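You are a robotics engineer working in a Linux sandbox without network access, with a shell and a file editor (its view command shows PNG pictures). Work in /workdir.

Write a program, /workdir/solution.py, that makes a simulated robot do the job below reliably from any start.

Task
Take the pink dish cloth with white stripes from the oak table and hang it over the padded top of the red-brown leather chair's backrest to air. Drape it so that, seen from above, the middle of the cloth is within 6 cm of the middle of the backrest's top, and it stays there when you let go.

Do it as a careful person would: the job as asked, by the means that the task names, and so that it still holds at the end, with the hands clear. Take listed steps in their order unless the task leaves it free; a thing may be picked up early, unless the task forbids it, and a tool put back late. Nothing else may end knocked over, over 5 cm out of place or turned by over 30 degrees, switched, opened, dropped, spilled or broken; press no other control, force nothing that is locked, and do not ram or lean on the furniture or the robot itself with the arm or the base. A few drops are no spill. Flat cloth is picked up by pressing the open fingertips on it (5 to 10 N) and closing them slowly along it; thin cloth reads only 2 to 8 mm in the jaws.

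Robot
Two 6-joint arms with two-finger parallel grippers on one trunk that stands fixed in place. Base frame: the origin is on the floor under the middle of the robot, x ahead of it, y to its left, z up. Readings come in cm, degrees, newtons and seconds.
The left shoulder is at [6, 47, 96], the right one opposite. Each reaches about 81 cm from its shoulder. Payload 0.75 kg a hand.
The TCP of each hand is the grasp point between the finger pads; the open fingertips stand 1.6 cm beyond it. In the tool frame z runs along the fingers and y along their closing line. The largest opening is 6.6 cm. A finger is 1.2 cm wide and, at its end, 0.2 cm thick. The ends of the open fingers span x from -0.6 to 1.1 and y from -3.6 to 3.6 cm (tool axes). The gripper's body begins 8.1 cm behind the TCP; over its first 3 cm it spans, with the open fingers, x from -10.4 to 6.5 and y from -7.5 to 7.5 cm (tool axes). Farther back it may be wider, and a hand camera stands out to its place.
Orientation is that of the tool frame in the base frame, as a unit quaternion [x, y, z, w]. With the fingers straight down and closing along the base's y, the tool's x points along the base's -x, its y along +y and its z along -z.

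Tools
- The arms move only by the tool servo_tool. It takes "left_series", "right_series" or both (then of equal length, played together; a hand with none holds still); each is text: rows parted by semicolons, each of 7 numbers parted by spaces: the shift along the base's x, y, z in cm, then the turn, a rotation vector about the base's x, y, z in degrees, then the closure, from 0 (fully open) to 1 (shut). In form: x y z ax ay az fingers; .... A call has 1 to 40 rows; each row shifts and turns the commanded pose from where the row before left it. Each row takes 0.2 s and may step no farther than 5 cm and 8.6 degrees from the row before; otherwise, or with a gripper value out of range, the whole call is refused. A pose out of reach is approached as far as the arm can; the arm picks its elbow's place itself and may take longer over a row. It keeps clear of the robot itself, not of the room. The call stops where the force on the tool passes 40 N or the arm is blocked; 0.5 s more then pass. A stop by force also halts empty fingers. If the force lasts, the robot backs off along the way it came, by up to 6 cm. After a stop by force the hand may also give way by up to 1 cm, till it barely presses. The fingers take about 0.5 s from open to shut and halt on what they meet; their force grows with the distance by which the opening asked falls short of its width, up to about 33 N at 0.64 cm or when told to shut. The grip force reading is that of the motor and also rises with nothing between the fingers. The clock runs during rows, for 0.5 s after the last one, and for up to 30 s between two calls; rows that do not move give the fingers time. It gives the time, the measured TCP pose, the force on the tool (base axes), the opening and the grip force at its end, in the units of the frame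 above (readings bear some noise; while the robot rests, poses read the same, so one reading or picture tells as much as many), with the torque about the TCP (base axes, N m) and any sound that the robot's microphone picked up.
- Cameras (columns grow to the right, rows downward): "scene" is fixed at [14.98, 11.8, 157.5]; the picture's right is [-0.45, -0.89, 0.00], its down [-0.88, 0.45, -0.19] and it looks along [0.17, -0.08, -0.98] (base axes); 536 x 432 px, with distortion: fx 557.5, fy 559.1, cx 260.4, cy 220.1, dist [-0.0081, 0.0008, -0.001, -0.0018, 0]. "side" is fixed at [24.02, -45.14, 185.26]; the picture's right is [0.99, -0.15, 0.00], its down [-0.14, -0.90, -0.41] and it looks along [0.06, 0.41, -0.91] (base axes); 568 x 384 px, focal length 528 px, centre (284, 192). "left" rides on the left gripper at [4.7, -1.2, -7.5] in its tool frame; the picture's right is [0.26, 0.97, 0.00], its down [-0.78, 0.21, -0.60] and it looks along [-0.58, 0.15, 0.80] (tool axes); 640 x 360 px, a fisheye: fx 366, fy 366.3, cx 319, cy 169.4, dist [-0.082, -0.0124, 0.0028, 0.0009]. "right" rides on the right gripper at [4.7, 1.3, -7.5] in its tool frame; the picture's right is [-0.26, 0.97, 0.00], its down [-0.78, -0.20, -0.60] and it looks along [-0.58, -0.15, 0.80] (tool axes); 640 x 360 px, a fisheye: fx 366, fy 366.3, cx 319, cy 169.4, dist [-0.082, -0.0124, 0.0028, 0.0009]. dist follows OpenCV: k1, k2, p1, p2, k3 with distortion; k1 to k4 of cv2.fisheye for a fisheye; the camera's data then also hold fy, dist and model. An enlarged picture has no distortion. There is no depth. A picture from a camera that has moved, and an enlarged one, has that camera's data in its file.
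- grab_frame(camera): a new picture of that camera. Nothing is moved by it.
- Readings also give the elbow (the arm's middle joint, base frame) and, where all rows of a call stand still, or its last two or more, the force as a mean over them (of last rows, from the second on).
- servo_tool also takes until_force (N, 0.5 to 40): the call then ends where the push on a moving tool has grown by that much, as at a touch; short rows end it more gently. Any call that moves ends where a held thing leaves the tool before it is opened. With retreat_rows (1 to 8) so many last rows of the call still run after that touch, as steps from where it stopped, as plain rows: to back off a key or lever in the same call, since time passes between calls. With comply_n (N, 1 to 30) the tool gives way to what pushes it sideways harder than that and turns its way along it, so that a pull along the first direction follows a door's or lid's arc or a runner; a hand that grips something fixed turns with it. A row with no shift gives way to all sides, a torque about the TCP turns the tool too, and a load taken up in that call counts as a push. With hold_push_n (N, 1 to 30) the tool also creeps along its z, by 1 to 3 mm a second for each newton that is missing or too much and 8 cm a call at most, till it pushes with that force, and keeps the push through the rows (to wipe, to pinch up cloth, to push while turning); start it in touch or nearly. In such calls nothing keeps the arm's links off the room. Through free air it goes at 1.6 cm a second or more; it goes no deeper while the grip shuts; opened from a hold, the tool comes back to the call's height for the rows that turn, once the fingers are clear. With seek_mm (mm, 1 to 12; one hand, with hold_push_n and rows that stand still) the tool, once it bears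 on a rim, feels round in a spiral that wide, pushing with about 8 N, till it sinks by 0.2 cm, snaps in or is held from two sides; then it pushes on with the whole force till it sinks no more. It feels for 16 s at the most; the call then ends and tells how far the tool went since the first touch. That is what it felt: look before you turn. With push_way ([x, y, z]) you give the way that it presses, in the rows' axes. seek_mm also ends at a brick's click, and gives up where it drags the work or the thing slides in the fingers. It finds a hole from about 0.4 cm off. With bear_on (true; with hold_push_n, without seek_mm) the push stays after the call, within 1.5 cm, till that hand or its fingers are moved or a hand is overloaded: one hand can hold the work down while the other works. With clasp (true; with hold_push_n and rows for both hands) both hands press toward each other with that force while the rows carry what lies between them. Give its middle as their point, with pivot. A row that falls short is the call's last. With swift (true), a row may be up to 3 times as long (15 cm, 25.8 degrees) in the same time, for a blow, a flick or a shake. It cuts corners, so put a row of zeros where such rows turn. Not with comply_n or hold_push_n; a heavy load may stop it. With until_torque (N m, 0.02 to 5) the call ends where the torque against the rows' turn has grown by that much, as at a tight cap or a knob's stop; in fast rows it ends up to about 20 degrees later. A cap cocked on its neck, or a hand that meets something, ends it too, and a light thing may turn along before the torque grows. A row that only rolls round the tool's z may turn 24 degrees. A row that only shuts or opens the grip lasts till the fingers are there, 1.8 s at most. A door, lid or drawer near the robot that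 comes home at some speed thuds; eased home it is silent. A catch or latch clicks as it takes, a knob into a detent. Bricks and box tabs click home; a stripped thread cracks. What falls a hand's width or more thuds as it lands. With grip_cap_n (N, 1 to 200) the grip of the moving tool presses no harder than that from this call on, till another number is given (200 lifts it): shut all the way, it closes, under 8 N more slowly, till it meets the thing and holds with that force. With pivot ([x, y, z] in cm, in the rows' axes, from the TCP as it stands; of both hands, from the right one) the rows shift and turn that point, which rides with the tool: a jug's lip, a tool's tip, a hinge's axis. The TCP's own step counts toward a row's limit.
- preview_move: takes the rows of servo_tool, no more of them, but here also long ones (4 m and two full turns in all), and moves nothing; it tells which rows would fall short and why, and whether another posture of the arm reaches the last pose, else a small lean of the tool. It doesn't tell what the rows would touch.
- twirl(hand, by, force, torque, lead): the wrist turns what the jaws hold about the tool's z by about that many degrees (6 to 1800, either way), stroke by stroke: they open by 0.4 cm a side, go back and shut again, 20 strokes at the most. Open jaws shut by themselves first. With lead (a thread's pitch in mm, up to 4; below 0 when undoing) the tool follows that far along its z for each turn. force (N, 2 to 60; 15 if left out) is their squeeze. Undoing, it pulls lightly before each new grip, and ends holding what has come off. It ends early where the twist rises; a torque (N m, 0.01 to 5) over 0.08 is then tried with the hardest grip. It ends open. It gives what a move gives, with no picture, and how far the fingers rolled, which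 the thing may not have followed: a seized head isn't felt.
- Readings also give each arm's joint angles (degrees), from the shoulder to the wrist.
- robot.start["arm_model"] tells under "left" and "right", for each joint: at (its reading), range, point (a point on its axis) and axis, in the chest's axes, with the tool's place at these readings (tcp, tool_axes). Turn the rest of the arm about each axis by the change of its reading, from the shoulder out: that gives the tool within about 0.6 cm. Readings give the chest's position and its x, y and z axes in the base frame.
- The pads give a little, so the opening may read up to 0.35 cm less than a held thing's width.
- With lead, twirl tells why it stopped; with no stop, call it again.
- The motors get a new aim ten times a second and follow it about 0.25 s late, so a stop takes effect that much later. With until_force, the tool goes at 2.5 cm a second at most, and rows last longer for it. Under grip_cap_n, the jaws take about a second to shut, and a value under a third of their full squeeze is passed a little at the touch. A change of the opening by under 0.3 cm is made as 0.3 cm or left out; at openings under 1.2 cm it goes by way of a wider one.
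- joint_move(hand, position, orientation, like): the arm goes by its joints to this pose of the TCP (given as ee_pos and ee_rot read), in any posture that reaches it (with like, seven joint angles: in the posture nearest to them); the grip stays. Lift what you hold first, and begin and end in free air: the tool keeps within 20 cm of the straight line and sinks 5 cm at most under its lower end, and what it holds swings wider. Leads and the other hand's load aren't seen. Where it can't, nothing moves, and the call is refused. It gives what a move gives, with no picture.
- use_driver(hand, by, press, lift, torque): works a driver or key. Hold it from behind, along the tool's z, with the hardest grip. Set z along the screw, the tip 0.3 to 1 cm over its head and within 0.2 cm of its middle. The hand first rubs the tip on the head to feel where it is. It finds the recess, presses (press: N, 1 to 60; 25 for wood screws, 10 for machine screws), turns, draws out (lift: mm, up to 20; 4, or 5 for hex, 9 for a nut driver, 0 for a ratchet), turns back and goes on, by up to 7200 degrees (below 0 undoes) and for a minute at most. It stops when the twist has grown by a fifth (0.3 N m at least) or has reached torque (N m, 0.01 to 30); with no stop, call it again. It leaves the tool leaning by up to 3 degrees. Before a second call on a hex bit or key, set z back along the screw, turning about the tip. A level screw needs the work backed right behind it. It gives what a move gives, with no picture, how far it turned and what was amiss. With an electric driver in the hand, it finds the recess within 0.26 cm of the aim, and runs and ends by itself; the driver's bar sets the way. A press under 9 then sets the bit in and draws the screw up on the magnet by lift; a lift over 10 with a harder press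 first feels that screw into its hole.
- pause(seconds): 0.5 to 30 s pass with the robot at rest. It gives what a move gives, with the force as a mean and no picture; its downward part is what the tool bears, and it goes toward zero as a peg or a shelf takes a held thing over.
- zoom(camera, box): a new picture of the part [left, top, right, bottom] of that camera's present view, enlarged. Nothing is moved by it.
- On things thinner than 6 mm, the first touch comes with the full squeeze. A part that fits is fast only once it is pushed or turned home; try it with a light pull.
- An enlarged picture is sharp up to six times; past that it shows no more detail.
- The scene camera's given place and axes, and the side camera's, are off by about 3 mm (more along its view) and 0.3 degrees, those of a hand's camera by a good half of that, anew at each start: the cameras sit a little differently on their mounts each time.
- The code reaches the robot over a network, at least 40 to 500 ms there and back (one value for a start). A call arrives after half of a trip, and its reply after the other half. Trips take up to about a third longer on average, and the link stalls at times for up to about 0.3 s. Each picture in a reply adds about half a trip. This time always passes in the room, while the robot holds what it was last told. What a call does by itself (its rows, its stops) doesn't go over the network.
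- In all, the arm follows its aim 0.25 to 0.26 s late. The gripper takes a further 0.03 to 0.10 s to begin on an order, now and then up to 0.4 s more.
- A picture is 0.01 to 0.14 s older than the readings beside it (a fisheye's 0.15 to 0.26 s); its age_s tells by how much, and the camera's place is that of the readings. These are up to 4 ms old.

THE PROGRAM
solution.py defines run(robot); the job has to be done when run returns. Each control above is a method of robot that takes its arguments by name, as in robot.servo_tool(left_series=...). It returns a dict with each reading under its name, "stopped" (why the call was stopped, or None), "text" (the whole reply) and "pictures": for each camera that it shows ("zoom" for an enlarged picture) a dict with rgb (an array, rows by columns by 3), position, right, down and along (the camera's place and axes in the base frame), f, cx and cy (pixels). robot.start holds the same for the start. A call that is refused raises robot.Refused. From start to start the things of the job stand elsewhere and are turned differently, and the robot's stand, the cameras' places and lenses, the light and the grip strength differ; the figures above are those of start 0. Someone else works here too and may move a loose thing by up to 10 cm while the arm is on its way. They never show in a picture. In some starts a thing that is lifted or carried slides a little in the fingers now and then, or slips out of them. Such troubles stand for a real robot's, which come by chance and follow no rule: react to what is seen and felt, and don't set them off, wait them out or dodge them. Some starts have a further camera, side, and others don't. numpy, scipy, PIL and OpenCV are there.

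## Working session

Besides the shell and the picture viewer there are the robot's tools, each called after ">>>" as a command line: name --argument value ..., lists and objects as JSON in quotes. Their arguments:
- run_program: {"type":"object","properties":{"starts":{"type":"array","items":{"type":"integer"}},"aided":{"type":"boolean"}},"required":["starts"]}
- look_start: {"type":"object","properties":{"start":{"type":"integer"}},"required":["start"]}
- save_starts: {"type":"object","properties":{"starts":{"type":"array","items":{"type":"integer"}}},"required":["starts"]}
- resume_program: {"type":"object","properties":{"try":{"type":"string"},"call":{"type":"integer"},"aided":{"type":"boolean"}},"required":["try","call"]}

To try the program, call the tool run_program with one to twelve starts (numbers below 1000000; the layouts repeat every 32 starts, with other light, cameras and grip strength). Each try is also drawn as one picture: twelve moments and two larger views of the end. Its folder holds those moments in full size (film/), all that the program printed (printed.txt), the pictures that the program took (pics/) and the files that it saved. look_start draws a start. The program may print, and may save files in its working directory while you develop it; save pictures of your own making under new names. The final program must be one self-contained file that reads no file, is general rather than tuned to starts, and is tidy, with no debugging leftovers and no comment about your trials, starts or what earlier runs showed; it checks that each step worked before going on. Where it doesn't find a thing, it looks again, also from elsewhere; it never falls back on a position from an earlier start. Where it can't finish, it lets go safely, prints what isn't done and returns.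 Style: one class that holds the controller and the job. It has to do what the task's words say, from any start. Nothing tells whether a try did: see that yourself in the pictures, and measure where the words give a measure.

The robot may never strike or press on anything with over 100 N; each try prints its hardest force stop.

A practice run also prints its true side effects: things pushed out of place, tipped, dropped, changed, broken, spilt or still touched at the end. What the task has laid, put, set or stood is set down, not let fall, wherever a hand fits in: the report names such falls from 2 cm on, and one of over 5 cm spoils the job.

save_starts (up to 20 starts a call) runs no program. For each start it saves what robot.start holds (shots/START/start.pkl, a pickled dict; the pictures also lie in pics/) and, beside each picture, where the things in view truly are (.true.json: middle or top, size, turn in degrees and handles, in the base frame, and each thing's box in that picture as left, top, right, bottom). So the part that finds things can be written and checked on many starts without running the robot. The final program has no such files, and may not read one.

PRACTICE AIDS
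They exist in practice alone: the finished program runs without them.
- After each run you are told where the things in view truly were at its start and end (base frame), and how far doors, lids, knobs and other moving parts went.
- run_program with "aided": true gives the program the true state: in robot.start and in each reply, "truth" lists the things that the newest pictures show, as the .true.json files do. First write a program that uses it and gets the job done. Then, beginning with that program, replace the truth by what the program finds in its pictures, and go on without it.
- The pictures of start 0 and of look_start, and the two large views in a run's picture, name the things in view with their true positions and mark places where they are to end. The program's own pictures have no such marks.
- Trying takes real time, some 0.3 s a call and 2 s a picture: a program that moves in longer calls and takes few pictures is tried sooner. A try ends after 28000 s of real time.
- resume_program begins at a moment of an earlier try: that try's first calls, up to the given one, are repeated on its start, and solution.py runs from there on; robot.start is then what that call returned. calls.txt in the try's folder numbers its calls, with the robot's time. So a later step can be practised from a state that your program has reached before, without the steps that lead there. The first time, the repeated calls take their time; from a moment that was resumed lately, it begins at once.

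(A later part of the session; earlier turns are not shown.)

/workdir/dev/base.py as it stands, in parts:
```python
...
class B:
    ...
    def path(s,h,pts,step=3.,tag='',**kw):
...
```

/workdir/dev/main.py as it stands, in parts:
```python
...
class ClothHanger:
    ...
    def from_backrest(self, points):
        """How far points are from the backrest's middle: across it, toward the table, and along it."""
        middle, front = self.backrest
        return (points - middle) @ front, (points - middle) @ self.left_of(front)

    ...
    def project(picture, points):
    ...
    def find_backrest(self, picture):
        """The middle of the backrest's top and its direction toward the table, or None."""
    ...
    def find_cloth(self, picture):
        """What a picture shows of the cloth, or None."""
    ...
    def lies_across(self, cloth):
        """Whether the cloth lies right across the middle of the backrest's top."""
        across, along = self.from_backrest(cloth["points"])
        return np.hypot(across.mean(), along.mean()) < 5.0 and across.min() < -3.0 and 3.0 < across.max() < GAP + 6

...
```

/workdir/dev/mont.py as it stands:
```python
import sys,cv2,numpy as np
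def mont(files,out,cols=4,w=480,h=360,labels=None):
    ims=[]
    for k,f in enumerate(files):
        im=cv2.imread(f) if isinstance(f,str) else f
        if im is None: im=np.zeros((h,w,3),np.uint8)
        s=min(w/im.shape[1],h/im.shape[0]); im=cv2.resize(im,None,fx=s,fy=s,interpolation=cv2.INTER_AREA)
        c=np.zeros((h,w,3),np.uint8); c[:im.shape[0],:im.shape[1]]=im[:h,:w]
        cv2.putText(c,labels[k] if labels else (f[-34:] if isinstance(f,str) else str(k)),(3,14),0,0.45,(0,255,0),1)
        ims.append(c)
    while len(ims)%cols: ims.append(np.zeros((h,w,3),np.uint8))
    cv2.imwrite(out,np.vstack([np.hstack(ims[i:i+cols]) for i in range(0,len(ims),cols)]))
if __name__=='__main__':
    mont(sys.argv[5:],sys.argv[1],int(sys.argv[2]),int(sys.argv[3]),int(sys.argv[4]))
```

View /workdir/runs/036_start64000/film.png

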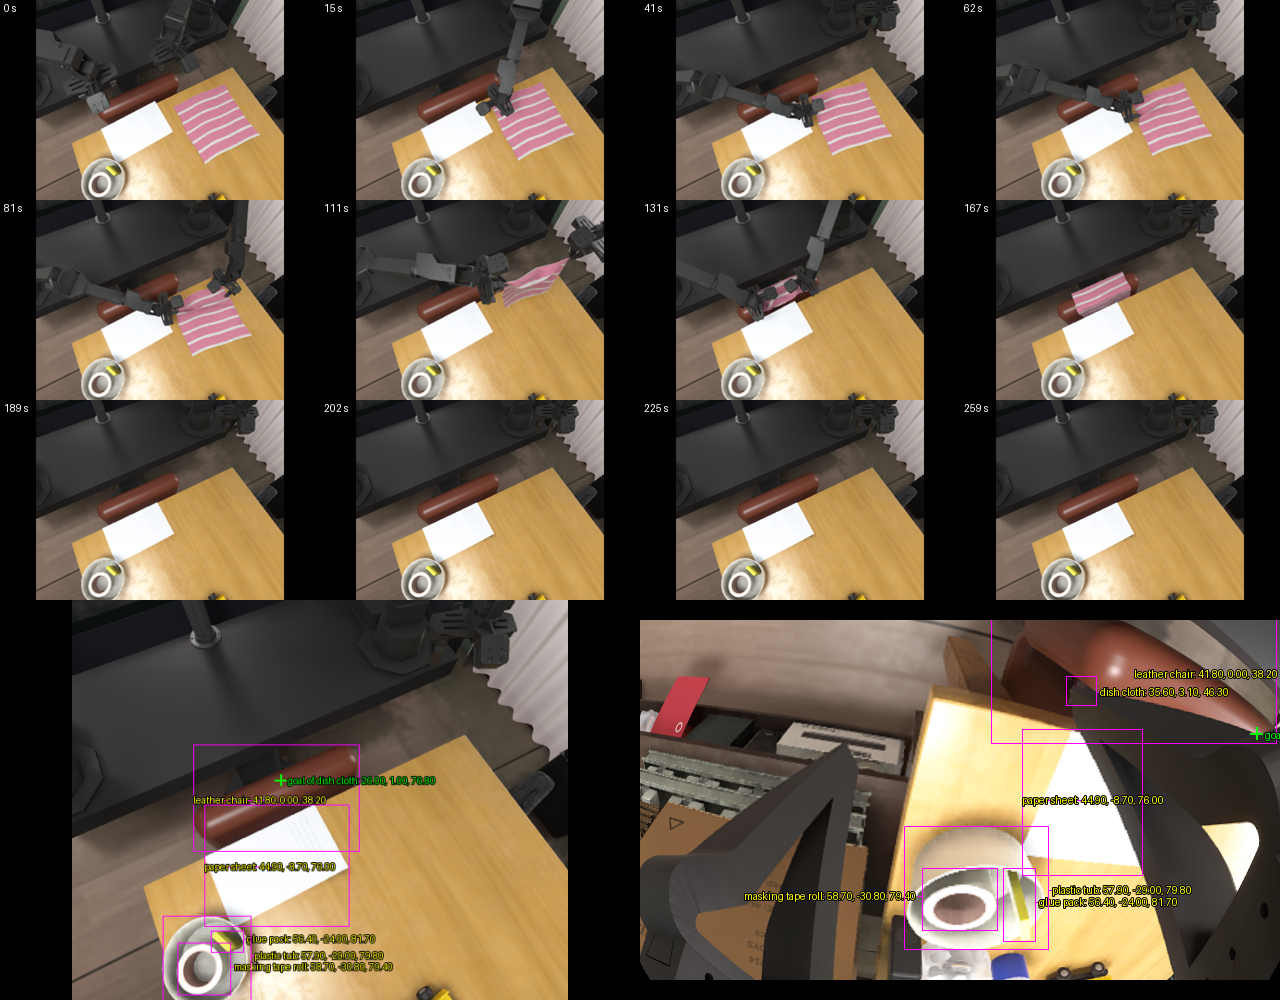

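```bash
cd /workdir; sed -n 91,135p runs/036_start64000/log.txt | cut -c1-240; ls runs/036_start64000/pics/*.png | head -20; echo; grep -n "" runs/036_start322/log.txt | sed -n 1,75p | cut -c1-330
```

```text
     t142 n23 l aim[35.1 11.4 83.5] tip[34.4 11.9 81.3] [-90.0, -8.0, -3.0] r-2.9 z81.28 F[-3.  2. -9.] g1.32 r aim[ 35.2 -11.9  83.5] tip[ 34.9 -12.   81.7] [90.0, -5.0, 3.0] r2.8 z81.70 F[-1. -1. -9.] g1.35  
>> survey []
     t145 n14 l aim[ 28.  42. 100.] tip[28.2 41.5 99.6] [-30.0, 0.0, -1.0] r-1.3 z99.55 F[12. -4.  2.] g1.32 r aim[ 28. -42. 100.] tip[ 28.8 -41.2 100. ] [31.0, 3.0, 1.0] r1.0 z99.95 F[10.  3.  2.] g1.35  
     t146 n2 l aim[ 28.  42. 100.] tip[28.1 41.7 99.5] [-30.0, 0.0, -1.0] r-1.1 z99.52 F[10. -2.  0.] g6.59 r aim[ 28. -42. 100.] tip[ 28.6 -41.4 100. ] [30.0, 3.0, 1.0] r0.9 z99.97 F[ 6.  3. -1.] g6.56  
     pic scene
   follow_backrest = [[25.75, -0.25], [1.0, 0.0]]
   find_cloth = {'middle': [28.0, 0.5], 'flat': False, 'inward': [1.0, 0.0]}
   survey = {'middle': [28.0, 0.5], 'flat': False, 'inward': [1.0, 0.0]}
>> finish [{'middle': [28.0, 0.5], 'flat': False, 'inward': [1.0, 0.0]}]
>> tuck [1.95]
     t148 n2 l aim[ 28.  42. 100.] tip[28.1 41.7 99.5] [-30.0, 0.0, -1.0] r-1.4 z99.52 F[ 7. -3.  0.] g0.00  
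     t152 n19 l aim[31.2  1.7 81.5] tip[31.1  1.7 81.4] [-90.0, -0.0, -1.0] r-1.1 z81.38 F[ 3. -5.  6.] g0.00  
     t153 n2 l aim[31.2  1.7 80. ] tip[31.1  1.7 80. ] [-90.0, -0.0, -1.0] r-1.1 z79.96 F[ 2. -6.  4.] g0.00  
     t156 n12 l aim[32.7  1.7 73.3] tip[33.3  2.3 73.6] [-90.0, -0.0, -0.0] r-0.5 z73.57 F[-3. 15. 10.] g0.00  
     t158 n3 l aim[32.7  1.7 73.3] tip[33.9  2.3 73.5] [-89.0, -0.0, -0.0] r-0.2 z73.54 F[4. 6. 6.] g1.13  
     t163 n23 l aim[35.2  1.7 83.5] tip[34.4  2.4 80.5] [-90.0, 2.0, -3.0] r-2.8 z80.54 F[-3.  3. -7.] g1.30  
>> survey []
     t167 n17 l aim[ 28.  42. 100.] tip[28.1 41.7 99.7] [-30.0, 0.0, -1.0] r-1.2 z99.69 F[11. -4.  3.] g1.30  
     t168 n2 l aim[ 28.  42. 100.] tip[28.  41.9 99.7] [-30.0, 0.0, -1.0] r-1.2 z99.65 F[12. -2.  4.] g6.59 r aim[ 28. -42. 100.] tip[ 28.5 -41.6  99.9] [30.0, 3.0, 1.0] r0.9 z99.92 F[ 4.  2. -0.] g6.56  
     pic scene
   follow_backrest = [[25.75, -0.25], [1.0, 0.0]]
   find_cloth = {'middle': [27.99, 1.1], 'flat': False, 'inward': [1.0, -0.01]}
   survey = {'middle': [27.99, 1.1], 'flat': False, 'inward': [1.0, -0.01]}
>> tuck [1.08]
     t170 n2 l aim[ 28.  42. 100.] tip[28.  41.9 99.6] [-30.0, 0.0, -1.0] r-1.1 z99.63 F[ 6. -1.  1.] g0.00  
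     t174 n19 l aim[31.2  0.8 81.5] tip[31.   0.8 81.5] [-90.0, -0.0, -1.0] r-1.2 z81.46 F[ 4. -6.  6.] g0.00  
     t175 n2 l aim[31.2  0.8 80. ] tip[31.1  0.8 79.9] [-90.0, -0.0, -1.0] r-1.1 z79.92 F[ 3. -6.  6.] g0.00  
     t178 n12 l aim[32.7  0.8 73.3] tip[33.3  1.4 73.5] [-89.0, -0.0, -1.0] r-0.6 z73.48 F[-4. 16.  8.] g0.00  
     t180 n3 l aim[32.7  0.8 73.3] tip[33.9  1.5 73.5] [-89.0, -0.0, -0.0] r-0.1 z73.52 F[ 0. 14.  7.] g1.16  
     t185 n23 l aim[35.2  0.8 83.5] tip[34.5  1.6 80.5] [-90.0, 2.0, -3.0] r-2.6 z80.54 F[-4.  3. -8.] g1.30  
>> survey []
     t189 n17 l aim[ 28.  42. 100.] tip[28.4 41.7 99.7] [-30.0, 0.0, -1.0] r-1.1 z99.69 F[12. -3.  3.] g1.30  
     t190 n2 l aim[ 28.  42. 100.] tip[28.3 41.9 99.6] [-30.0, 0.0, -1.0] r-1.2 z99.64 F[11. -2.  4.] g6.59 r aim[ 28. -42. 100.] tip[ 28.4 -41.6 100. ] [30.0, 3.0, 1.0] r1.0 z100.00 F[4. 0. 0.] g6.56  
     pic scene
   follow_backrest = [[25.75, -0.25], [1.0, 0.0]]
   find_cloth = None
     pic side
   find_cloth = None
     t192 n4 l aim[ 35.6  40.4 108. ] tip[ 35.5  40.4 107.6] [-27.0, 0.0, -1.0] r-1.2 z107.61 F[-12.   2. -10.] g6.59  
     pic left
     t193 n5 l aim[ 28.  42. 100.] tip[28.2 41.9 99.8] [-29.0, 0.0, -1.0] r-1.4 z99.78 F[12. -1.  6.] g6.59  
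   find_cloth = None
     t196 n8 l aim[ 36.   21.3 108. ] tip[ 36.   21.4 107.5] [-54.0, 0.0, -1.0] r-1.1 z107.50 F[-13.  12. -12.] g6.59  
     pic left
     t198 n9 l aim[ 28.  42. 100.] tip[28.1 41.8 99.7] [-30.0, 0.0, -2.0] r-1.5 z99.75 F[11. -4.  6.] g6.59  
runs/036_start64000/pics/000_left.png
runs/036_start64000/pics/000_right.png
runs/036_start64000/pics/000_scene.png
runs/036_start64000/pics/000_side.png
runs/036_start64000/pics/002_scene.png
runs/036_start64000/pics/004_left.png
runs/036_start64000/pics/013_left.png
runs/036_start64000/pics/026_right.png
runs/036_start64000/pics/045_left.png
runs/036_start64000/pics/057_left.png
runs/036_start64000/pics/065_left.png
runs/036_start64000/pics/071_scene.png
runs/036_start64000/pics/087_scene.png
runs/036_start64000/pics/098_scene.png
runs/036_start64000/pics/109_scene.png
runs/036_start64000/pics/110_side.png
runs/036_start64000/pics/112_left.png
runs/036_start64000/pics/115_left.png
runs/036_start64000/pics/118_right.png
runs/036_start64000/pics/121_scene.png

1:>> survey []
2:     t4 n14 l aim[ 28.  42. 100.] tip[ 28.2  41.7 100. ] [-30.0, 0.0, -1.0] r-0.9 z100.04 F[13. -4.  3.] g6.60 r aim[ 28. -42. 100.] tip[ 28.3 -41.7 100.7] [30.0, 1.0, 1.0] r1.3 z100.75 F[13.  3.  4.] g6.60  
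3:     pic scene
4:   find_backrest = [[31.62, 4.12], [1.0, 0.01]]
5:   find_table_edge = [-0.01, 41.12]
6:   find_cloth = {'middle': [58.91, 27.72], 'flat': False, 'inward': [0.97, -0.23]}
7:     t6 n5 l aim[ 35.4  36.3 108. ] tip[ 35.1  36.5 108.2] [-34.0, -0.0, -1.0] r-0.7 z108.19 F[-12.   5.  -9.] g6.60  
8:     pic left
9:     t9 n5 l aim[ 28.  42. 100.] tip[ 28.1  41.9 100.1] [-30.0, 1.0, -1.0] r-1.1 z100.13 F[12. -4.  5.] g6.60  
10:   find_cloth = {'middle': [62.57, 33.42], 'flat': True, 'inward': [1.0, -0.01]}
11:   survey = {'middle': [62.57, 33.42], 'flat': True, 'inward': [1.0, -0.01]}
12:>> take_in_both_hands [{'middle': [62.57, 33.42], 'flat': True, 'inward': [1.0, -0.01]}]
13:   plan_grip = [[52.25, 20.5, 76.0], [-91.0, 0.0, 0.0]]
14:     t13 n14 l aim[52.3 27.5 82. ] tip[52.3 27.5 82.5] [-90.0, -1.0, -1.0] r-1.1 z82.45 F[ 4. -1.  7.] g6.60  
15:     pic left
16:   plan_grip = [[52.2, 19.55, 76.0], [-91.0, 0.0, 0.0]]
17:   plan_grip = [[51.0, 21.05, 76.0], [57.0, -48.0, -0.0]]
18:   plan_grip = [[52.2, 19.55, 76.0], [-91.0, 0.0, 0.0]]
19:>> draw_closer ['left', [[52.2, 19.55, 76.0], [-91.0, 0.0, 0.0]], True]
20:     t16 n11 l aim[52.2 19.6 76.8] tip[52.3 19.7 77.2] [-91.0, -0.0, -1.0] r-1.1 z77.21 F[ 5. -3.  5.] g6.60  
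21:     t18 n4 l aim[52.2 19.6 74.7] tip[52.3 19.7 76.2] [-91.0, -1.0, -1.0] r-0.9 z76.19 F[ 5. -3.  9.] g6.60 PUSH 
22:     t20 n4 l aim[52.2 19.6 74.6] tip[52.4 19.5 76.1] [-91.0, -1.0, -0.0] r-0.4 z76.14 F[ 4. -1. 12.] g6.57 PUSH 
23:     t25 n20 l aim[46.5 11.6 74.6] tip[47.3 12.1 76.1] [-90.0, -1.0, 0.0] r0.3 z76.10 F[-10.  13.  10.] g6.60 PUSH 
24:     t26 n5 l aim[46.5 11.6 81.6] tip[45.7 12.3 79.4] [-91.0, 2.0, -3.0] r-3.2 z79.37 F[-1.  2. -9.] g6.60  
25:     t28 n3 l aim[45.8 19.3 82. ] tip[45.  19.5 80.6] [-91.0, 1.0, -3.0] r-3.0 z80.63 F[ 16. -14.  -4.] g6.60  
26:     pic left
27:   plan_grip = [[45.98, 12.42, 76.0], [-91.0, 0.0, 0.0]]
28:   plan_grip = [[45.98, 12.42, 76.0], [73.0, -42.0, -0.0]]
29:     t32 n14 l aim[ 28.  42. 100.] tip[ 28.4  41.8 100.3] [-30.0, -0.0, -1.0] r-0.9 z100.30 F[12. -4.  2.] g6.60  
30:>> pinch_corner ['right', (7770, 2), {'outward': [-1.01, -0.99], 'closing': [1.0, -0.01], 'flat': True}]
31:   plan_grip = [[45.98, 12.42, 76.0], [73.0, -42.0, -0.0]]
32:     t37 n18 r aim[43.3  8.4 94. ] tip[43.2  8.  94.1] [72.0, -41.0, 2.0] r1.2 z94.11 F[-16. -20.  -3.] g6.60  
33:     t41 n16 r aim[46.  12.4 76.8] tip[45.6 11.9 76.8] [72.0, -41.0, 2.0] r1.4 z76.80 F[-19. -24.   6.] g6.60  
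34:     t43 n4 r aim[46.  12.4 74.7] tip[45.8 12.1 76.2] [73.0, -42.0, 1.0] r1.1 z76.15 F[-18. -24.  10.] g6.60 PUSH 
35:     t45 n4 r aim[46.  12.4 74.6] tip[46.  12.4 76.1] [73.0, -42.0, 1.0] r0.6 z76.14 F[ -7. -10.  10.] g6.60 PUSH 
36:     t46 n6 r aim[46.  12.6 76.4] tip[46.  12.6 76.4] [69.0, -43.0, 7.0] r5.0 z76.42 F[-19. -20.  12.] g6.60 PUSH  right hand out of reach, approached as far as the arm can: row 4 (row 4: joint 2 at its end (1 is at the shoulder); short by 0.1 cm and 2.0 degrees)
37:     t49 n6 r aim[46.  12.6 74.9] tip[46.3 12.9 76.4] [79.0, -44.0, -10.0] r-7.2 z76.38 F[ 6.  5. 13.] g6.57 PUSH 
38:   find_level = -1.52
39:     t51 n6 r aim[46.  12.6 74.7] tip[46.2 12.8 76.2] [75.0, -44.0, -5.0] r-3.3 z76.20 F[-6. -8. 11.] g6.57 PUSH 
40:     pic right
41:   plan_grip = [[45.9, 11.88, 76.0], [75.0, -41.0, 0.0]]
42:     t60 n14 r aim[46.  12.6 74.6] tip[45.9 12.8 76.1] [72.0, -44.0, 1.0] r1.0 z76.08 F[-7. -8. 13.] g0.25 PUSH 
43:     t61 n3 r aim[46.  12.6 74.6] tip[45.9 12.8 76.1] [72.0, -44.0, 1.0] r1.0 z76.08 F[-6. -7. 14.] g0.25  
44:   plan_grip = [[49.49, 38.32, 76.0], [-91.0, 0.0, 0.0]]
45:     t65 n13 l aim[49.6 45.3 82. ] tip[49.5 45.1 83. ] [-91.0, -1.0, -1.0] r-1.0 z82.98 F[ 2. -1.  6.] g6.60  
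46:     pic left
47:   plan_grip = [[48.24, 37.37, 76.0], [-91.0, 0.0, 0.0]]
48:>> pinch_corner ['left', (9881, 2), {'outward': [-0.99, 1.01], 'closing': [1.0, -0.01], 'flat': True}]
49:   plan_grip = [[48.24, 37.37, 76.0], [-91.0, 0.0, 0.0]]
50:     t69 n11 l aim[48.2 37.4 76.8] tip[48.3 37.3 77.8] [-91.0, -1.0, -1.0] r-0.7 z77.76 F[ 4. -1.  7.] g6.60  
51:     t70 n4 l aim[48.2 37.4 74.9] tip[48.2 37.3 76.4] [-91.0, -1.0, -1.0] r-0.9 z76.43 F[ 3. -1.  6.] g6.60 PUSH 
52:     t72 n4 l aim[48.2 37.4 74.6] tip[48.5 37.2 76.1] [-90.0, -1.0, -0.0] r-0.2 z76.14 F[-2.  2. 15.] g6.54 PUSH 
53:     t74 n4 l aim[48.2 37.4 74.6] tip[48.5 37.2 76.1] [-90.0, -1.0, -0.0] r-0.2 z76.13 F[-3.  1. 11.] g6.54 PUSH 
54:     t76 n6 l aim[48.2 37.4 75. ] tip[48.6 37.2 76.5] [-91.0, -1.0, 7.0] r6.7 z76.47 F[12. -3. 13.] g6.57 PUSH 
55:     t78 n6 l aim[48.2 37.4 75. ] tip[48.4 37.1 76.5] [-90.0, -1.0, -7.0] r-6.8 z76.51 F[-15.   4.  13.] g6.54 PUSH 
56:   find_level = 0.29
57:     t80 n6 l aim[48.2 37.4 74.6] tip[48.4 37.1 76.1] [-91.0, -1.0, 1.0] r0.9 z76.07 F[13. -2. 13.] g6.60 PUSH 
58:     t82 n6 l aim[48.2 37.4 74.6] tip[48.4 37.1 76.1] [-90.0, -1.0, 2.0] r1.5 z76.11 F[11. -3. 14.] g6.60 PUSH 
59:     pic left
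60:   plan_grip = [[48.13, 37.11, 76.0], [-91.0, 0.0, 0.0]]
61:     t87 n14 l aim[48.2 37.4 74.6] tip[48.4 37.1 76.1] [-91.0, -1.0, -2.0] r-2.3 z76.08 F[-12.   3.  12.] g0.19 PUSH 
62:     t88 n3 l aim[48.2 37.4 74.6] tip[48.4 37.1 76.1] [-91.0, -1.0, -2.0] r-2.3 z76.08 F[-12.   2.  12.] g0.19  
63:>> drape [True]
64:     t93 n25 l aim[48.2 36.3 97.7] tip[48.2 36.3 97.7] [-95.0, -9.0, -3.0] r-3.4 z97.65 F[ 6. -1.  6.] g0.22 r aim[45.7 13.2 95.5] tip[45.7 13.2 95.5] [69.0, -50.0, 3.0] r1.7 z95.55 F[-6. -9.  0.] g0.25  STOP stopped in row 21 (right hand): the force on the tool passed its limit at 40 N (the readings are from after th
65:Setback: the arm was stopped short
66:>> put_down []
67:     t96 n27 l aim[ 49.   41.3 105.6] tip[ 49.   41.3 105.6] [-90.0, -9.0, 0.0] r0.2 z105.57 F[-19.   1. -10.] g0.22 r aim[ 48.9  16.9 105.7] tip[ 48.9  16.9 105.7] [64.0, -67.0, -1.0] r-0.3 z105.67 F[ -8. -10.   0.] g0.25   right hand out of reach, approached as far as the arm can: row 9 (row 9: the arm is stretched; short b
68:     t98 n29 l aim[ 49.   41.4 103.5] tip[ 49.   41.4 103.5] [-89.0, -9.0, -0.0] r-0.3 z103.49 F[-14.   2.  -9.] g0.22 r aim[ 48.8  17.  100.1] tip[ 48.8  17.  100.1] [63.0, -65.0, 0.0] r0.1 z100.06 F[-19. -22.  -7.] g0.25  STOP stopped in row 5 (right hand): the force on the tool passed its limit at 40 N (the readings are fr
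69:     t100 n4 l aim[ 49.   41.4 103.5] tip[ 49.1  41.4 103.5] [-90.0, -9.0, -0.0] r-0.1 z103.52 F[-2.  1.  0.] g2.60 r aim[ 48.8  17.  100.1] tip[ 48.7  17.  100.2] [63.0, -65.0, 1.0] r0.3 z100.15 F[12. 14.  4.] g2.67  
70:>> survey []
71:     t106 n22 l aim[ 28.  42. 100.] tip[ 28.4  42.1 100.4] [-30.0, 1.0, 1.0] r1.1 z100.38 F[14. -2.  2.] g2.60 r aim[ 28. -42. 100.] tip[ 28.2 -41.8 101.7] [30.0, -1.0, 0.0] r0.1 z101.66 F[13.  4.  4.] g2.67  
72:     t108 n2 l aim[ 28.  42. 100.] tip[ 28.3  42.  100.3] [-30.0, 1.0, 1.0] r1.4 z100.34 F[12. -2.  2.] g6.60 r aim[ 28. -42. 100.] tip[ 28.2 -41.9 101.7] [30.0, -1.0, 0.0] r0.2 z101.65 F[1. 2. 1.] g6.57  
73:     pic scene
74:   follow_backrest = [[31.62, 4.12], [1.0, 0.01]]
75:   find_cloth = {'middle': [49.76, 30.04], 'flat': False, 'inward': [1.0, 0.1]}
```

```bash
cd /workdir && sed -n 1,60p runs/036_start64016/log.txt | cut -c1-260
```

```text
>> survey []
     t3 n10 l aim[ 28.  42. 100.] tip[ 28.4  41.9 100.5] [-30.0, 0.0, -1.0] r-1.0 z100.45 F[14. -4.  3.] g6.60 r aim[ 28. -42. 100.] tip[ 28.3 -41.8 100.4] [30.0, 0.0, 1.0] r0.9 z100.35 F[12.  4.  4.] g6.60  
     pic scene
   find_backrest = [[26.25, 0.5], [1.0, 0.0]]
   find_table_edge = [-0.0, 36.0]
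   find_cloth = {'middle': [56.26, 27.64], 'flat': True, 'inward': [1.0, -0.02]}
   survey = {'middle': [56.26, 27.64], 'flat': True, 'inward': [1.0, -0.02]}
>> take_in_both_hands [{'middle': [56.26, 27.64], 'flat': True, 'inward': [1.0, -0.02]}]
   plan_grip = [[46.25, 15.25, 76.0], [-91.0, 0.0, 0.0]]
     t6 n14 l aim[46.4 22.2 82. ] tip[46.5 22.3 83. ] [-91.0, -1.0, -1.0] r-1.0 z82.97 F[ 4. -1.  6.] g6.60  
     pic left
   plan_grip = [[44.55, 15.05, 76.0], [-91.0, 0.0, 0.0]]
   plan_grip = [[43.8, 15.35, 76.0], [72.0, -46.0, 0.0]]
     t10 n14 l aim[ 28.  42. 100.] tip[ 28.3  41.6 100.4] [-30.0, -0.0, -1.0] r-0.9 z100.43 F[14. -4.  4.] g6.60  
>> pinch_corner ['right', (7995, 2), {'outward': [-1.02, -0.98], 'closing': [1.0, -0.02], 'flat': True}]
   plan_grip = [[43.8, 15.35, 76.0], [72.0, -46.0, 0.0]]
     t14 n19 r aim[41.3 11.2 94. ] tip[41.1 10.6 93.6] [71.0, -45.0, 2.0] r1.1 z93.58 F[-14. -19.  -4.] g6.60  
     t18 n16 r aim[43.8 15.4 76.8] tip[43.7 15.  76.8] [72.0, -45.0, 1.0] r1.0 z76.76 F[-14. -19.   9.] g6.60  
     t19 n4 r aim[43.8 15.4 75.2] tip[43.9 15.2 76.7] [72.0, -46.0, 1.0] r0.6 z76.72 F[-15. -19.  12.] g6.59 PUSH 
     t21 n6 r aim[44.  15.3 76.9] tip[44.  15.3 76.9] [66.0, -47.0, 10.0] r6.6 z76.88 F[2. 1. 8.] g6.59 PUSH  right hand out of reach, approached as far as the arm can: row 4 (row 4: joint 2 at its end (1 is at the shoulder); short by 0.0 cm and 0.0 degrees)
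     t22 n6 r aim[44.  15.3 75.1] tip[43.9 15.7 76.6] [79.0, -48.0, -9.0] r-5.8 z76.64 F[ 8.  6. 16.] g6.60 PUSH 
   find_level = -1.66
     t24 n6 r aim[44.  15.3 75. ] tip[44.  15.6 76.5] [78.0, -48.0, -7.0] r-4.7 z76.54 F[-16. -19.  14.] g6.59 PUSH 
     t26 n6 r aim[44.  15.3 75.1] tip[44.  15.5 76.6] [77.0, -48.0, -5.0] r-3.3 z76.58 F[-13. -16.  12.] g6.60 PUSH 
     pic right
   plan_grip = [[45.19, 17.06, 76.0], [59.0, -48.0, 0.0]]
     t28 n5 r aim[44.  15.3 81.6] tip[43.2 14.7 78.4] [74.0, -44.0, -2.0] r-1.6 z78.35 F[19. 26. -9.] g6.60  
Setback: the cloth is out of reach
>> survey []
     t33 n24 r aim[ 28. -42. 100.] tip[ 28.  -41.7 100.1] [30.0, 1.0, 1.0] r0.8 z100.13 F[12.  4.  4.] g6.60  
     pic scene
   follow_backrest = [[26.25, 0.5], [1.0, 0.0]]
   find_cloth = {'middle': [55.85, 26.75], 'flat': True, 'inward': [1.0, -0.02]}
   survey = {'middle': [55.85, 26.75], 'flat': True, 'inward': [1.0, -0.02]}
>> take_in_both_hands [{'middle': [55.85, 26.75], 'flat': True, 'inward': [1.0, -0.02]}]
   plan_grip = [[45.75, 14.25, 76.0], [-91.0, 0.0, 0.0]]
     t36 n14 l aim[45.9 21.2 82. ] tip[46.1 21.2 82.9] [-91.0, -1.0, -1.0] r-1.0 z82.87 F[ 5. -3.  6.] g6.60  
     pic left
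   plan_grip = [[44.35, 13.75, 76.0], [-91.0, 0.0, 0.0]]
   plan_grip = [[43.9, 13.9, 76.0], [73.0, -42.0, -0.0]]
     t40 n14 l aim[ 28.  42. 100.] tip[ 28.4  41.8 100.6] [-30.0, -0.0, -1.0] r-0.9 z100.56 F[13. -4.  4.] g6.60  
>> pinch_corner ['right', (8162, 2), {'outward': [-1.02, -0.98], 'closing': [1.0, -0.02], 'flat': True}]
   plan_grip = [[43.9, 13.9, 76.0], [73.0, -42.0, -0.0]]
     t44 n18 r aim[41.4  9.8 94. ] tip[41.   9.1 93.3] [72.0, -40.0, 2.0] r1.4 z93.27 F[-15. -21.  -3.] g6.60  
     t48 n16 r aim[43.9 13.9 76.8] tip[43.4 13.3 76.6] [72.0, -40.0, 2.0] r1.4 z76.61 F[-18. -25.  10.] g6.59  
     t49 n4 r aim[43.9 13.9 75.1] tip[43.6 13.5 76.6] [72.0, -41.0, 2.0] r1.2 z76.59 F[-11. -16.  10.] g6.58 PUSH 
     t51 n6 r aim[43.9 13.9 75.3] tip[44.  13.6 76.8] [67.0, -41.0, 10.0] r7.8 z76.77 F[-1. -2. 10.] g6.58 PUSH 
     t53 n6 r aim[43.9 13.9 75.1] tip[43.9 14.1 76.6] [77.0, -43.0, -7.0] r-5.1 z76.64 F[14. 19.  9.] g6.60 PUSH 
   find_level = 0.25
     t55 n6 r aim[43.9 13.9 75.1] tip[43.9 14.  76.6] [77.0, -43.0, -4.0] r-3.2 z76.55 F[-15. -19.  13.] g6.60 PUSH 
     t56 n6 r aim[43.9 13.9 75. ] tip[44.  13.9 76.5] [75.0, -42.0, -2.0] r-1.2 z76.51 F[-17. -21.  13.] g6.59 PUSH 
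     pic right
   plan_grip = [[45.19, 17.84, 76.0], [59.0, -48.0, 0.0]]
     t58 n5 r aim[43.9 13.9 81.5] tip[43.2 13.  78.2] [73.0, -38.0, 1.0] r0.6 z78.21 F[11. 14. -8.] g6.60  
Setback: the cloth is out of reach
>> survey []
     t63 n23 r aim[ 28. -42. 100.] tip[ 28.2 -41.7 100.3] [29.0, 1.0, 1.0] r1.2 z100.27 F[11.  3.  4.] g6.60  
     pic scene
   follow_backrest = [[26.25, 0.5], [1.0, 0.0]]
   find_cloth = {'middle': [55.86, 26.75], 'flat': True, 'inward': [1.0, -0.02]}
```

View /workdir/runs/036_start322/film.png

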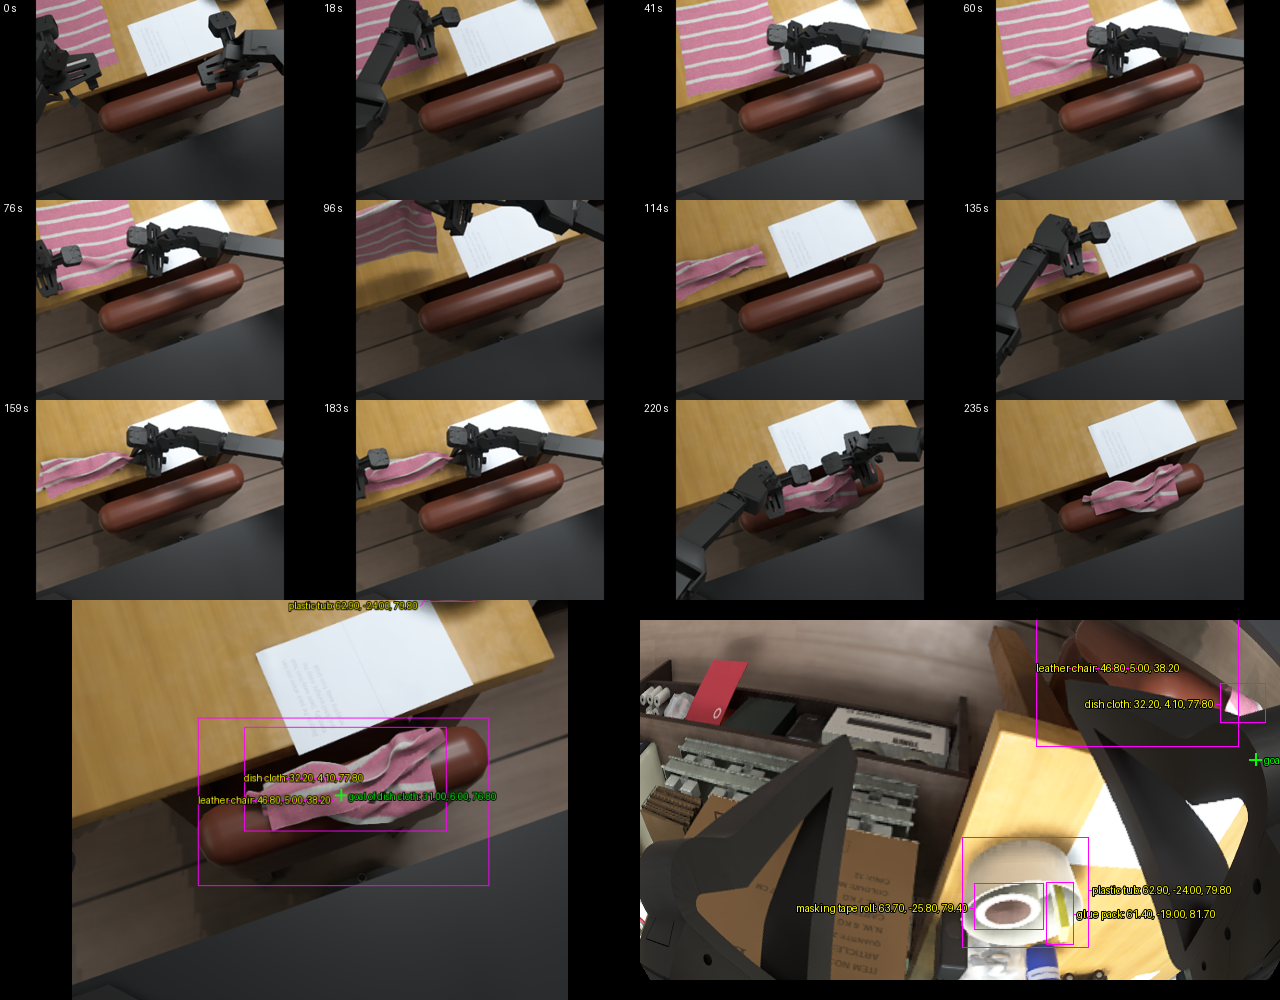

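```bash
cd /workdir && cat > dev/t8.py <<'E'
import sys, glob, json, numpy as np, re
from PIL import Image
sys.path.insert(0,'/workdir/dev')
import main as M
def load(p):
    d=json.load(open(p[:-4]+'.json')); d={k:(np.array(v) if isinstance(v,list) else v) for k,v in d.items()}
    d['rgb']=np.array(Image.open(p).convert('RGB')); return d
c=M.ClothHanger.__new__(M.ClothHanger)
tiles=[]
for d in sorted(glob.glob('runs/018_*')+glob.glob('runs/036_*')):
    pics=sorted(glob.glob(d+'/pics/*_scene.png'))
    P=load(pics[1]); c.backrest=c.find_backrest(P)
    if not c.backrest: print(d,'no backrest'); continue
    for p in pics[2:]:
        P=load(p); cl=c.find_cloth(P)
        if not cl or not c.lies_across(cl): continue
        a,l=c.from_backrest(cl['points'])
        pos=P['position']; low=pos[:2]+(cl['points']-pos[:2])*(pos[2]-62)/(pos[2]-76)
        a2=np.minimum(a,c.from_backrest(low)[0])
        print(d[5:],p[-13:-10],'cam',np.round(pos),'across max %.1f p98.5 %.1f | worst-case max %.1f p99 %.1f'%(a.max(),np.percentile(a,98.5),a2.max(),np.percentile(a2,99)))
        u,v=c.project(P,np.r_[c.backrest[0]+[3,0],76]); r=int(P['f']*22/np.linalg.norm(pos-np.r_[c.backrest[0],76]))
        tiles.append(Image.fromarray(P['rgb']).crop((int(u-r),int(v-r),int(u+r),int(v+r))).resize((260,260)))
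W=6; im=Image.new('RGB',(W*260,260*((len(tiles)+W-1)//W)))
for i,t in enumerate(tiles): im.paste(t,(260*(i%W),260*(i//W)))
im.save('dev/m.png')
E
python3 dev/t8.py
```

```text
018_start0 093 cam [ 15.  12. 158.] across max 9.3 p98.5 8.8 | worst-case max 9.3 p99 8.8
018_start0 095 cam [ 15.  12. 158.] across max 9.3 p98.5 8.7 | worst-case max 9.3 p99 8.8
018_start10 066 cam [  1.  14. 188.] across max 5.9 p98.5 5.6 | worst-case max 5.9 p99 5.6
018_start10 068 cam [  1.  14. 188.] across max 5.9 p98.5 5.6 | worst-case max 5.9 p99 5.6
018_start11 055 cam [ 24.  -5. 159.] across max 5.9 p98.5 5.6 | worst-case max 5.9 p99 5.6
018_start11 057 cam [ 24.  -5. 159.] across max 5.9 p98.5 5.6 | worst-case max 5.9 p99 5.6
018_start12 057 cam [ 19. -29. 191.] across max 6.1 p98.5 5.8 | worst-case max 6.1 p99 5.9
018_start12 059 cam [ 19. -29. 191.] across max 6.1 p98.5 5.8 | worst-case max 6.1 p99 5.9
018_start14 065 cam [ 13. -15. 157.] across max 5.7 p98.5 5.6 | worst-case max 5.7 p99 5.6
018_start14 067 cam [ 13. -15. 157.] across max 5.7 p98.5 5.6 | worst-case max 5.7 p99 5.6
018_start15 069 cam [ 13.  17. 156.] across max 5.8 p98.5 5.7 | worst-case max 5.8 p99 5.7
018_start15 071 cam [ 13.  17. 156.] across max 5.8 p98.5 5.7 | worst-case max 5.8 p99 5.7
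018_start17 081 cam [ 23.  13. 194.] across max 6.0 p98.5 5.8 | worst-case max 6.0 p99 5.8
018_start17 083 cam [ 23.  13. 194.] across max 6.0 p98.5 5.8 | worst-case max 6.0 p99 5.8
018_start18 059 cam [ 25.  -3. 159.] across max 7.2 p98.5 6.0 | worst-case max 7.2 p99 6.0
018_start18 061 cam [ 25.  -3. 159.] across max 7.2 p98.5 6.0 | worst-case max 7.2 p99 6.0
036_start322 116 cam [ 15.  16. 157.] across max 5.8 p98.5 5.3 | worst-case max 5.8 p99 5.4
036_start322 118 cam [ 15.  16. 157.] across max 5.8 p98.5 5.3 | worst-case max 5.8 p99 5.4
036_start336 079 cam [ 11. -23. 154.] across max 5.8 p98.5 5.5 | worst-case max 5.8 p99 5.7
036_start336 081 cam [ 11. -23. 154.] across max 5.8 p98.5 5.5 | worst-case max 5.8 p99 5.7
036_start339 075 cam [ -2.   5. 153.] across max 5.5 p98.5 5.2 | worst-case max 5.5 p99 5.3
036_start339 077 cam [ -2.   5. 153.] across max 5.5 p98.5 5.2 | worst-case max 5.5 p99 5.3
036_start64000 087 cam [ 62.  -7. 154.] across max 9.5 p98.5 8.8 | worst-case max 4.8 p99 4.2
036_start64000 098 cam [ 62.  -7. 154.] across max 9.5 p98.5 9.2 | worst-case max 4.8 p99 4.5
036_start64004 076 cam [ 24.  23. 158.] across max 9.0 p98.5 8.8 | worst-case max 9.0 p99 9.0
036_start64004 087 cam [ 24.  23. 158.] across max 6.0 p98.5 5.3 | worst-case max 6.0 p99 5.5
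036_start64004 089 cam [ 24.  23. 158.] across max 6.0 p98.5 5.3 | worst-case max 6.0 p99 5.5
runs/036_start64009 no backrest
036_start64016 163 cam [ 44. -20. 192.] across max 8.0 p98.5 7.2 | worst-case max 6.8 p99 6.3
036_start64016 173 cam [ 44. -20. 192.] across max 8.2 p98.5 7.3 | worst-case max 7.1 p99 6.3
036_start64016 183 cam [ 44. -20. 192.] across max 8.2 p98.5 7.3 | worst-case max 7.1 p99 6.3
036_start64016 185 cam [ 44. -20. 192.] across max 8.2 p98.5 7.3 | worst-case max 7.1 p99 6.3
036_start64019 077 cam [ 21. -10. 158.] across max 6.0 p98.5 5.7 | worst-case max 6.0 p99 5.8
036_start64019 079 cam [ 21. -10. 158.] across max 6.0 p98.5 5.7 | worst-case max 6.0 p99 5.8
```

View /workdir/dev/m.png

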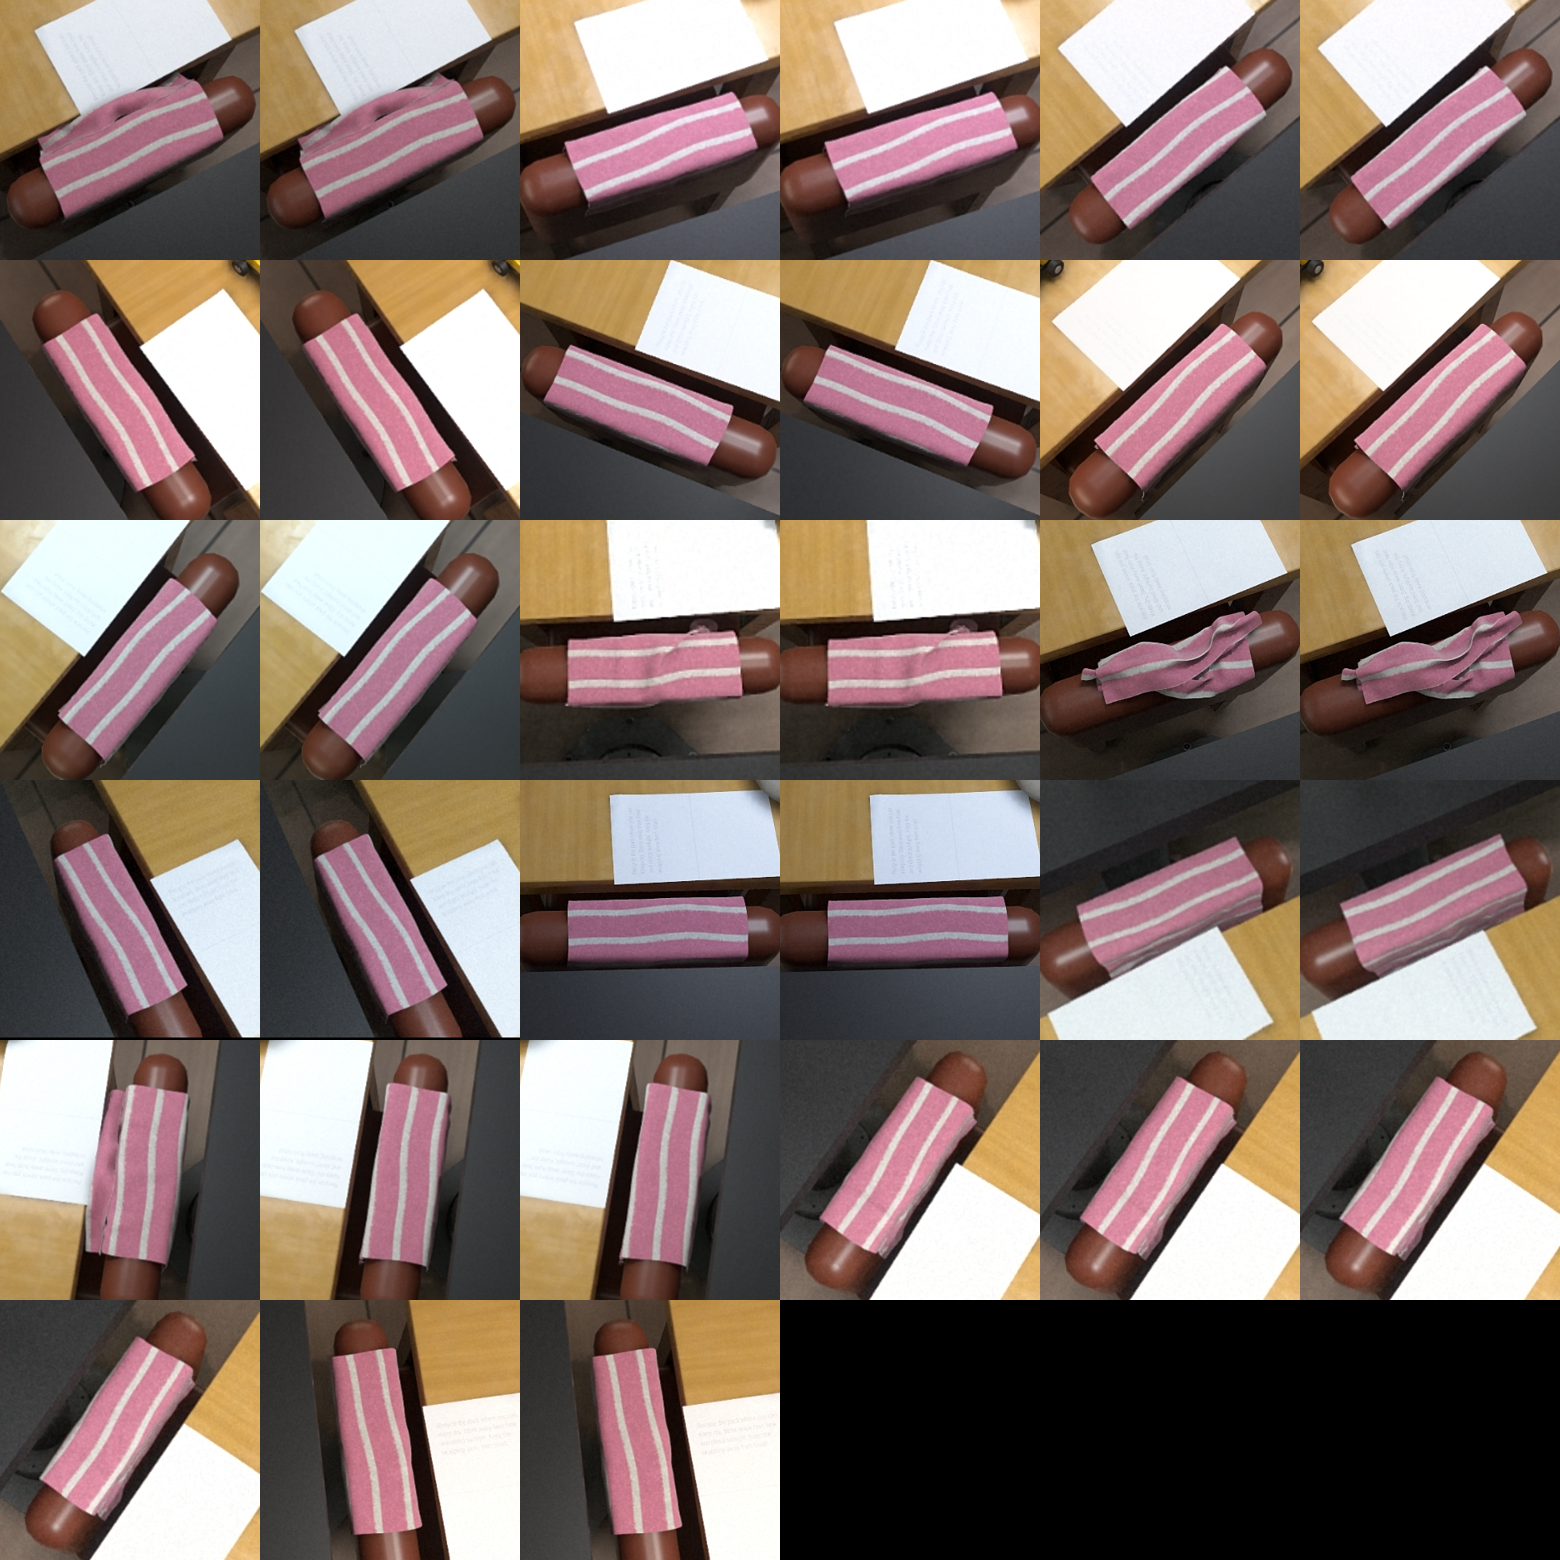

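```bash
cd /workdir; ls runs/036_start64016/pics/*.png | head -24 | xargs -n1 basename | tr '\n' ' '; grep -n "plan_grip\|pic \|Setback" runs/036_start64016/log.txt | cut -c1-100 | sed -n 1,70p
```

```text
000_left.png 000_right.png 000_scene.png 000_side.png 002_scene.png 004_left.png 016_right.png 020_scene.png 022_left.png 034_right.png 038_scene.png 040_left.png 052_right.png 058_right.png 062_scene.png 064_left.png 076_right.png 080_scene.png 082_left.png 094_right.png 099_right.png 103_scene.png 105_left.png 116_right.png 3:     pic scene
9:   plan_grip = [[46.25, 15.25, 76.0], [-91.0, 0.0, 0.0]]
11:     pic left
12:   plan_grip = [[44.55, 15.05, 76.0], [-91.0, 0.0, 0.0]]
13:   plan_grip = [[43.8, 15.35, 76.0], [72.0, -46.0, 0.0]]
16:   plan_grip = [[43.8, 15.35, 76.0], [72.0, -46.0, 0.0]]
25:     pic right
26:   plan_grip = [[45.19, 17.06, 76.0], [59.0, -48.0, 0.0]]
28:Setback: the cloth is out of reach
31:     pic scene
36:   plan_grip = [[45.75, 14.25, 76.0], [-91.0, 0.0, 0.0]]
38:     pic left
39:   plan_grip = [[44.35, 13.75, 76.0], [-91.0, 0.0, 0.0]]
40:   plan_grip = [[43.9, 13.9, 76.0], [73.0, -42.0, -0.0]]
43:   plan_grip = [[43.9, 13.9, 76.0], [73.0, -42.0, -0.0]]
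52:     pic right
53:   plan_grip = [[45.19, 17.84, 76.0], [59.0, -48.0, 0.0]]
55:Setback: the cloth is out of reach
58:     pic scene
63:   plan_grip = [[45.75, 14.5, 76.0], [-91.0, 0.0, 0.0]]
65:     pic left
66:   plan_grip = [[44.35, 13.85, 76.0], [-91.0, 0.0, 0.0]]
67:   plan_grip = [[43.75, 14.15, 76.0], [72.0, -42.0, -0.0]]
70:   plan_grip = [[43.75, 14.15, 76.0], [72.0, -42.0, -0.0]]
79:     pic right
80:   plan_grip = [[45.06, 16.24, 76.0], [58.0, -48.0, 0.0]]
85:     pic right
86:   plan_grip = [[44.2, 17.67, 76.0], [59.0, -48.0, 0.0]]
88:Setback: the cloth is out of reach
91:     pic scene
96:   plan_grip = [[45.75, 14.5, 76.0], [-91.0, 0.0, 0.0]]
98:     pic left
99:   plan_grip = [[44.35, 13.7, 76.0], [-91.0, 0.0, 0.0]]
100:   plan_grip = [[43.75, 14.0, 76.0], [74.0, -42.0, -0.0]]
103:   plan_grip = [[43.75, 14.0, 76.0], [74.0, -42.0, -0.0]]
112:     pic right
113:   plan_grip = [[45.11, 17.83, 76.0], [59.0, -48.0, 0.0]]
115:Setback: the cloth is out of reach
118:     pic scene
123:   plan_grip = [[45.75, 14.5, 76.0], [-91.0, 0.0, 0.0]]
125:     pic left
126:   plan_grip = [[44.2, 13.85, 76.0], [-91.0, 0.0, 0.0]]
127:   plan_grip = [[43.45, 14.3, 76.0], [73.0, -42.0, 0.0]]
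130:   plan_grip = [[43.45, 14.3, 76.0], [73.0, -42.0, 0.0]]
139:     pic right
140:   plan_grip = [[44.82, 16.23, 76.0], [58.0, -48.0, -0.0]]
145:     pic right
146:   plan_grip = [[45.25, 17.16, 76.0], [59.0, -48.0, 0.0]]
148:Setback: the cloth is out of reach
151:     pic scene
156:   plan_grip = [[45.75, 14.25, 76.0], [-92.0, 0.0, 0.0]]
158:     pic left
159:   plan_grip = [[44.35, 13.75, 76.0], [-92.0, 0.0, 0.0]]
160:   plan_grip = [[43.9, 14.05, 76.0], [72.0, -42.0, -0.0]]
163:   plan_grip = [[43.9, 14.05, 76.0], [72.0, -42.0, -0.0]]
172:     pic right
173:   plan_grip = [[45.45, 15.36, 76.0], [64.0, -48.0, 0.0]]
178:     pic right
179:   plan_grip = [[44.87, 15.07, 76.0], [70.0, -47.0, -0.0]]
182:   plan_grip = [[46.5, 40.0, 76.0], [-92.0, 0.0, 0.0]]
184:     pic left
185:   plan_grip = [[46.0, 38.6, 76.0], [-92.0, 0.0, 0.0]]
187:   plan_grip = [[46.0, 38.6, 76.0], [-92.0, 0.0, 0.0]]
197:     pic left
198:   plan_grip = [[46.87, 38.28, 76.0], [-92.0, 0.0, 0.0]]
205:     pic left
206:   plan_grip = [[46.52, 38.16, 76.0], [-92.0, 0.0, 0.0]]
211:     pic scene
225:     pic scene
240:     pic scene
```

```bash
cd /workdir && P=runs/036_start64016/pics; python3 dev/mont.py dev/m.png 3 520 293 $P/004_left.png $P/016_right.png $P/022_left.png $P/034_right.png $P/052_right.png $P/058_right.png; grep -h "joint" runs/036_start64000/calls.txt | head -3; python3 - <<'E'
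import pickle,glob,json
seen={}
for f in sorted(glob.glob('/workdir/shots/*/pics/000_scene.true.json')):
    n=int(f.split('/')[3]); t=json.load(open(f))
    t=t if isinstance(t,list) else t.get('things',t)
    d={x['name']:x for x in t}
    if 'dish cloth' in d: seen.setdefault(tuple(round(v) for v in d['dish cloth']['centre'][:2]),set()).add(n%32)
for k,v in seen.items(): print(k,sorted(v))
E
```

```text
(57, 27) [0, 1, 6, 7, 9, 15, 16, 17, 19]
(62, 22) [10, 18]
(57, 22) [5, 8, 11, 12, 13, 14]
(62, 32) [2, 3]
(57, 32) [4]
```

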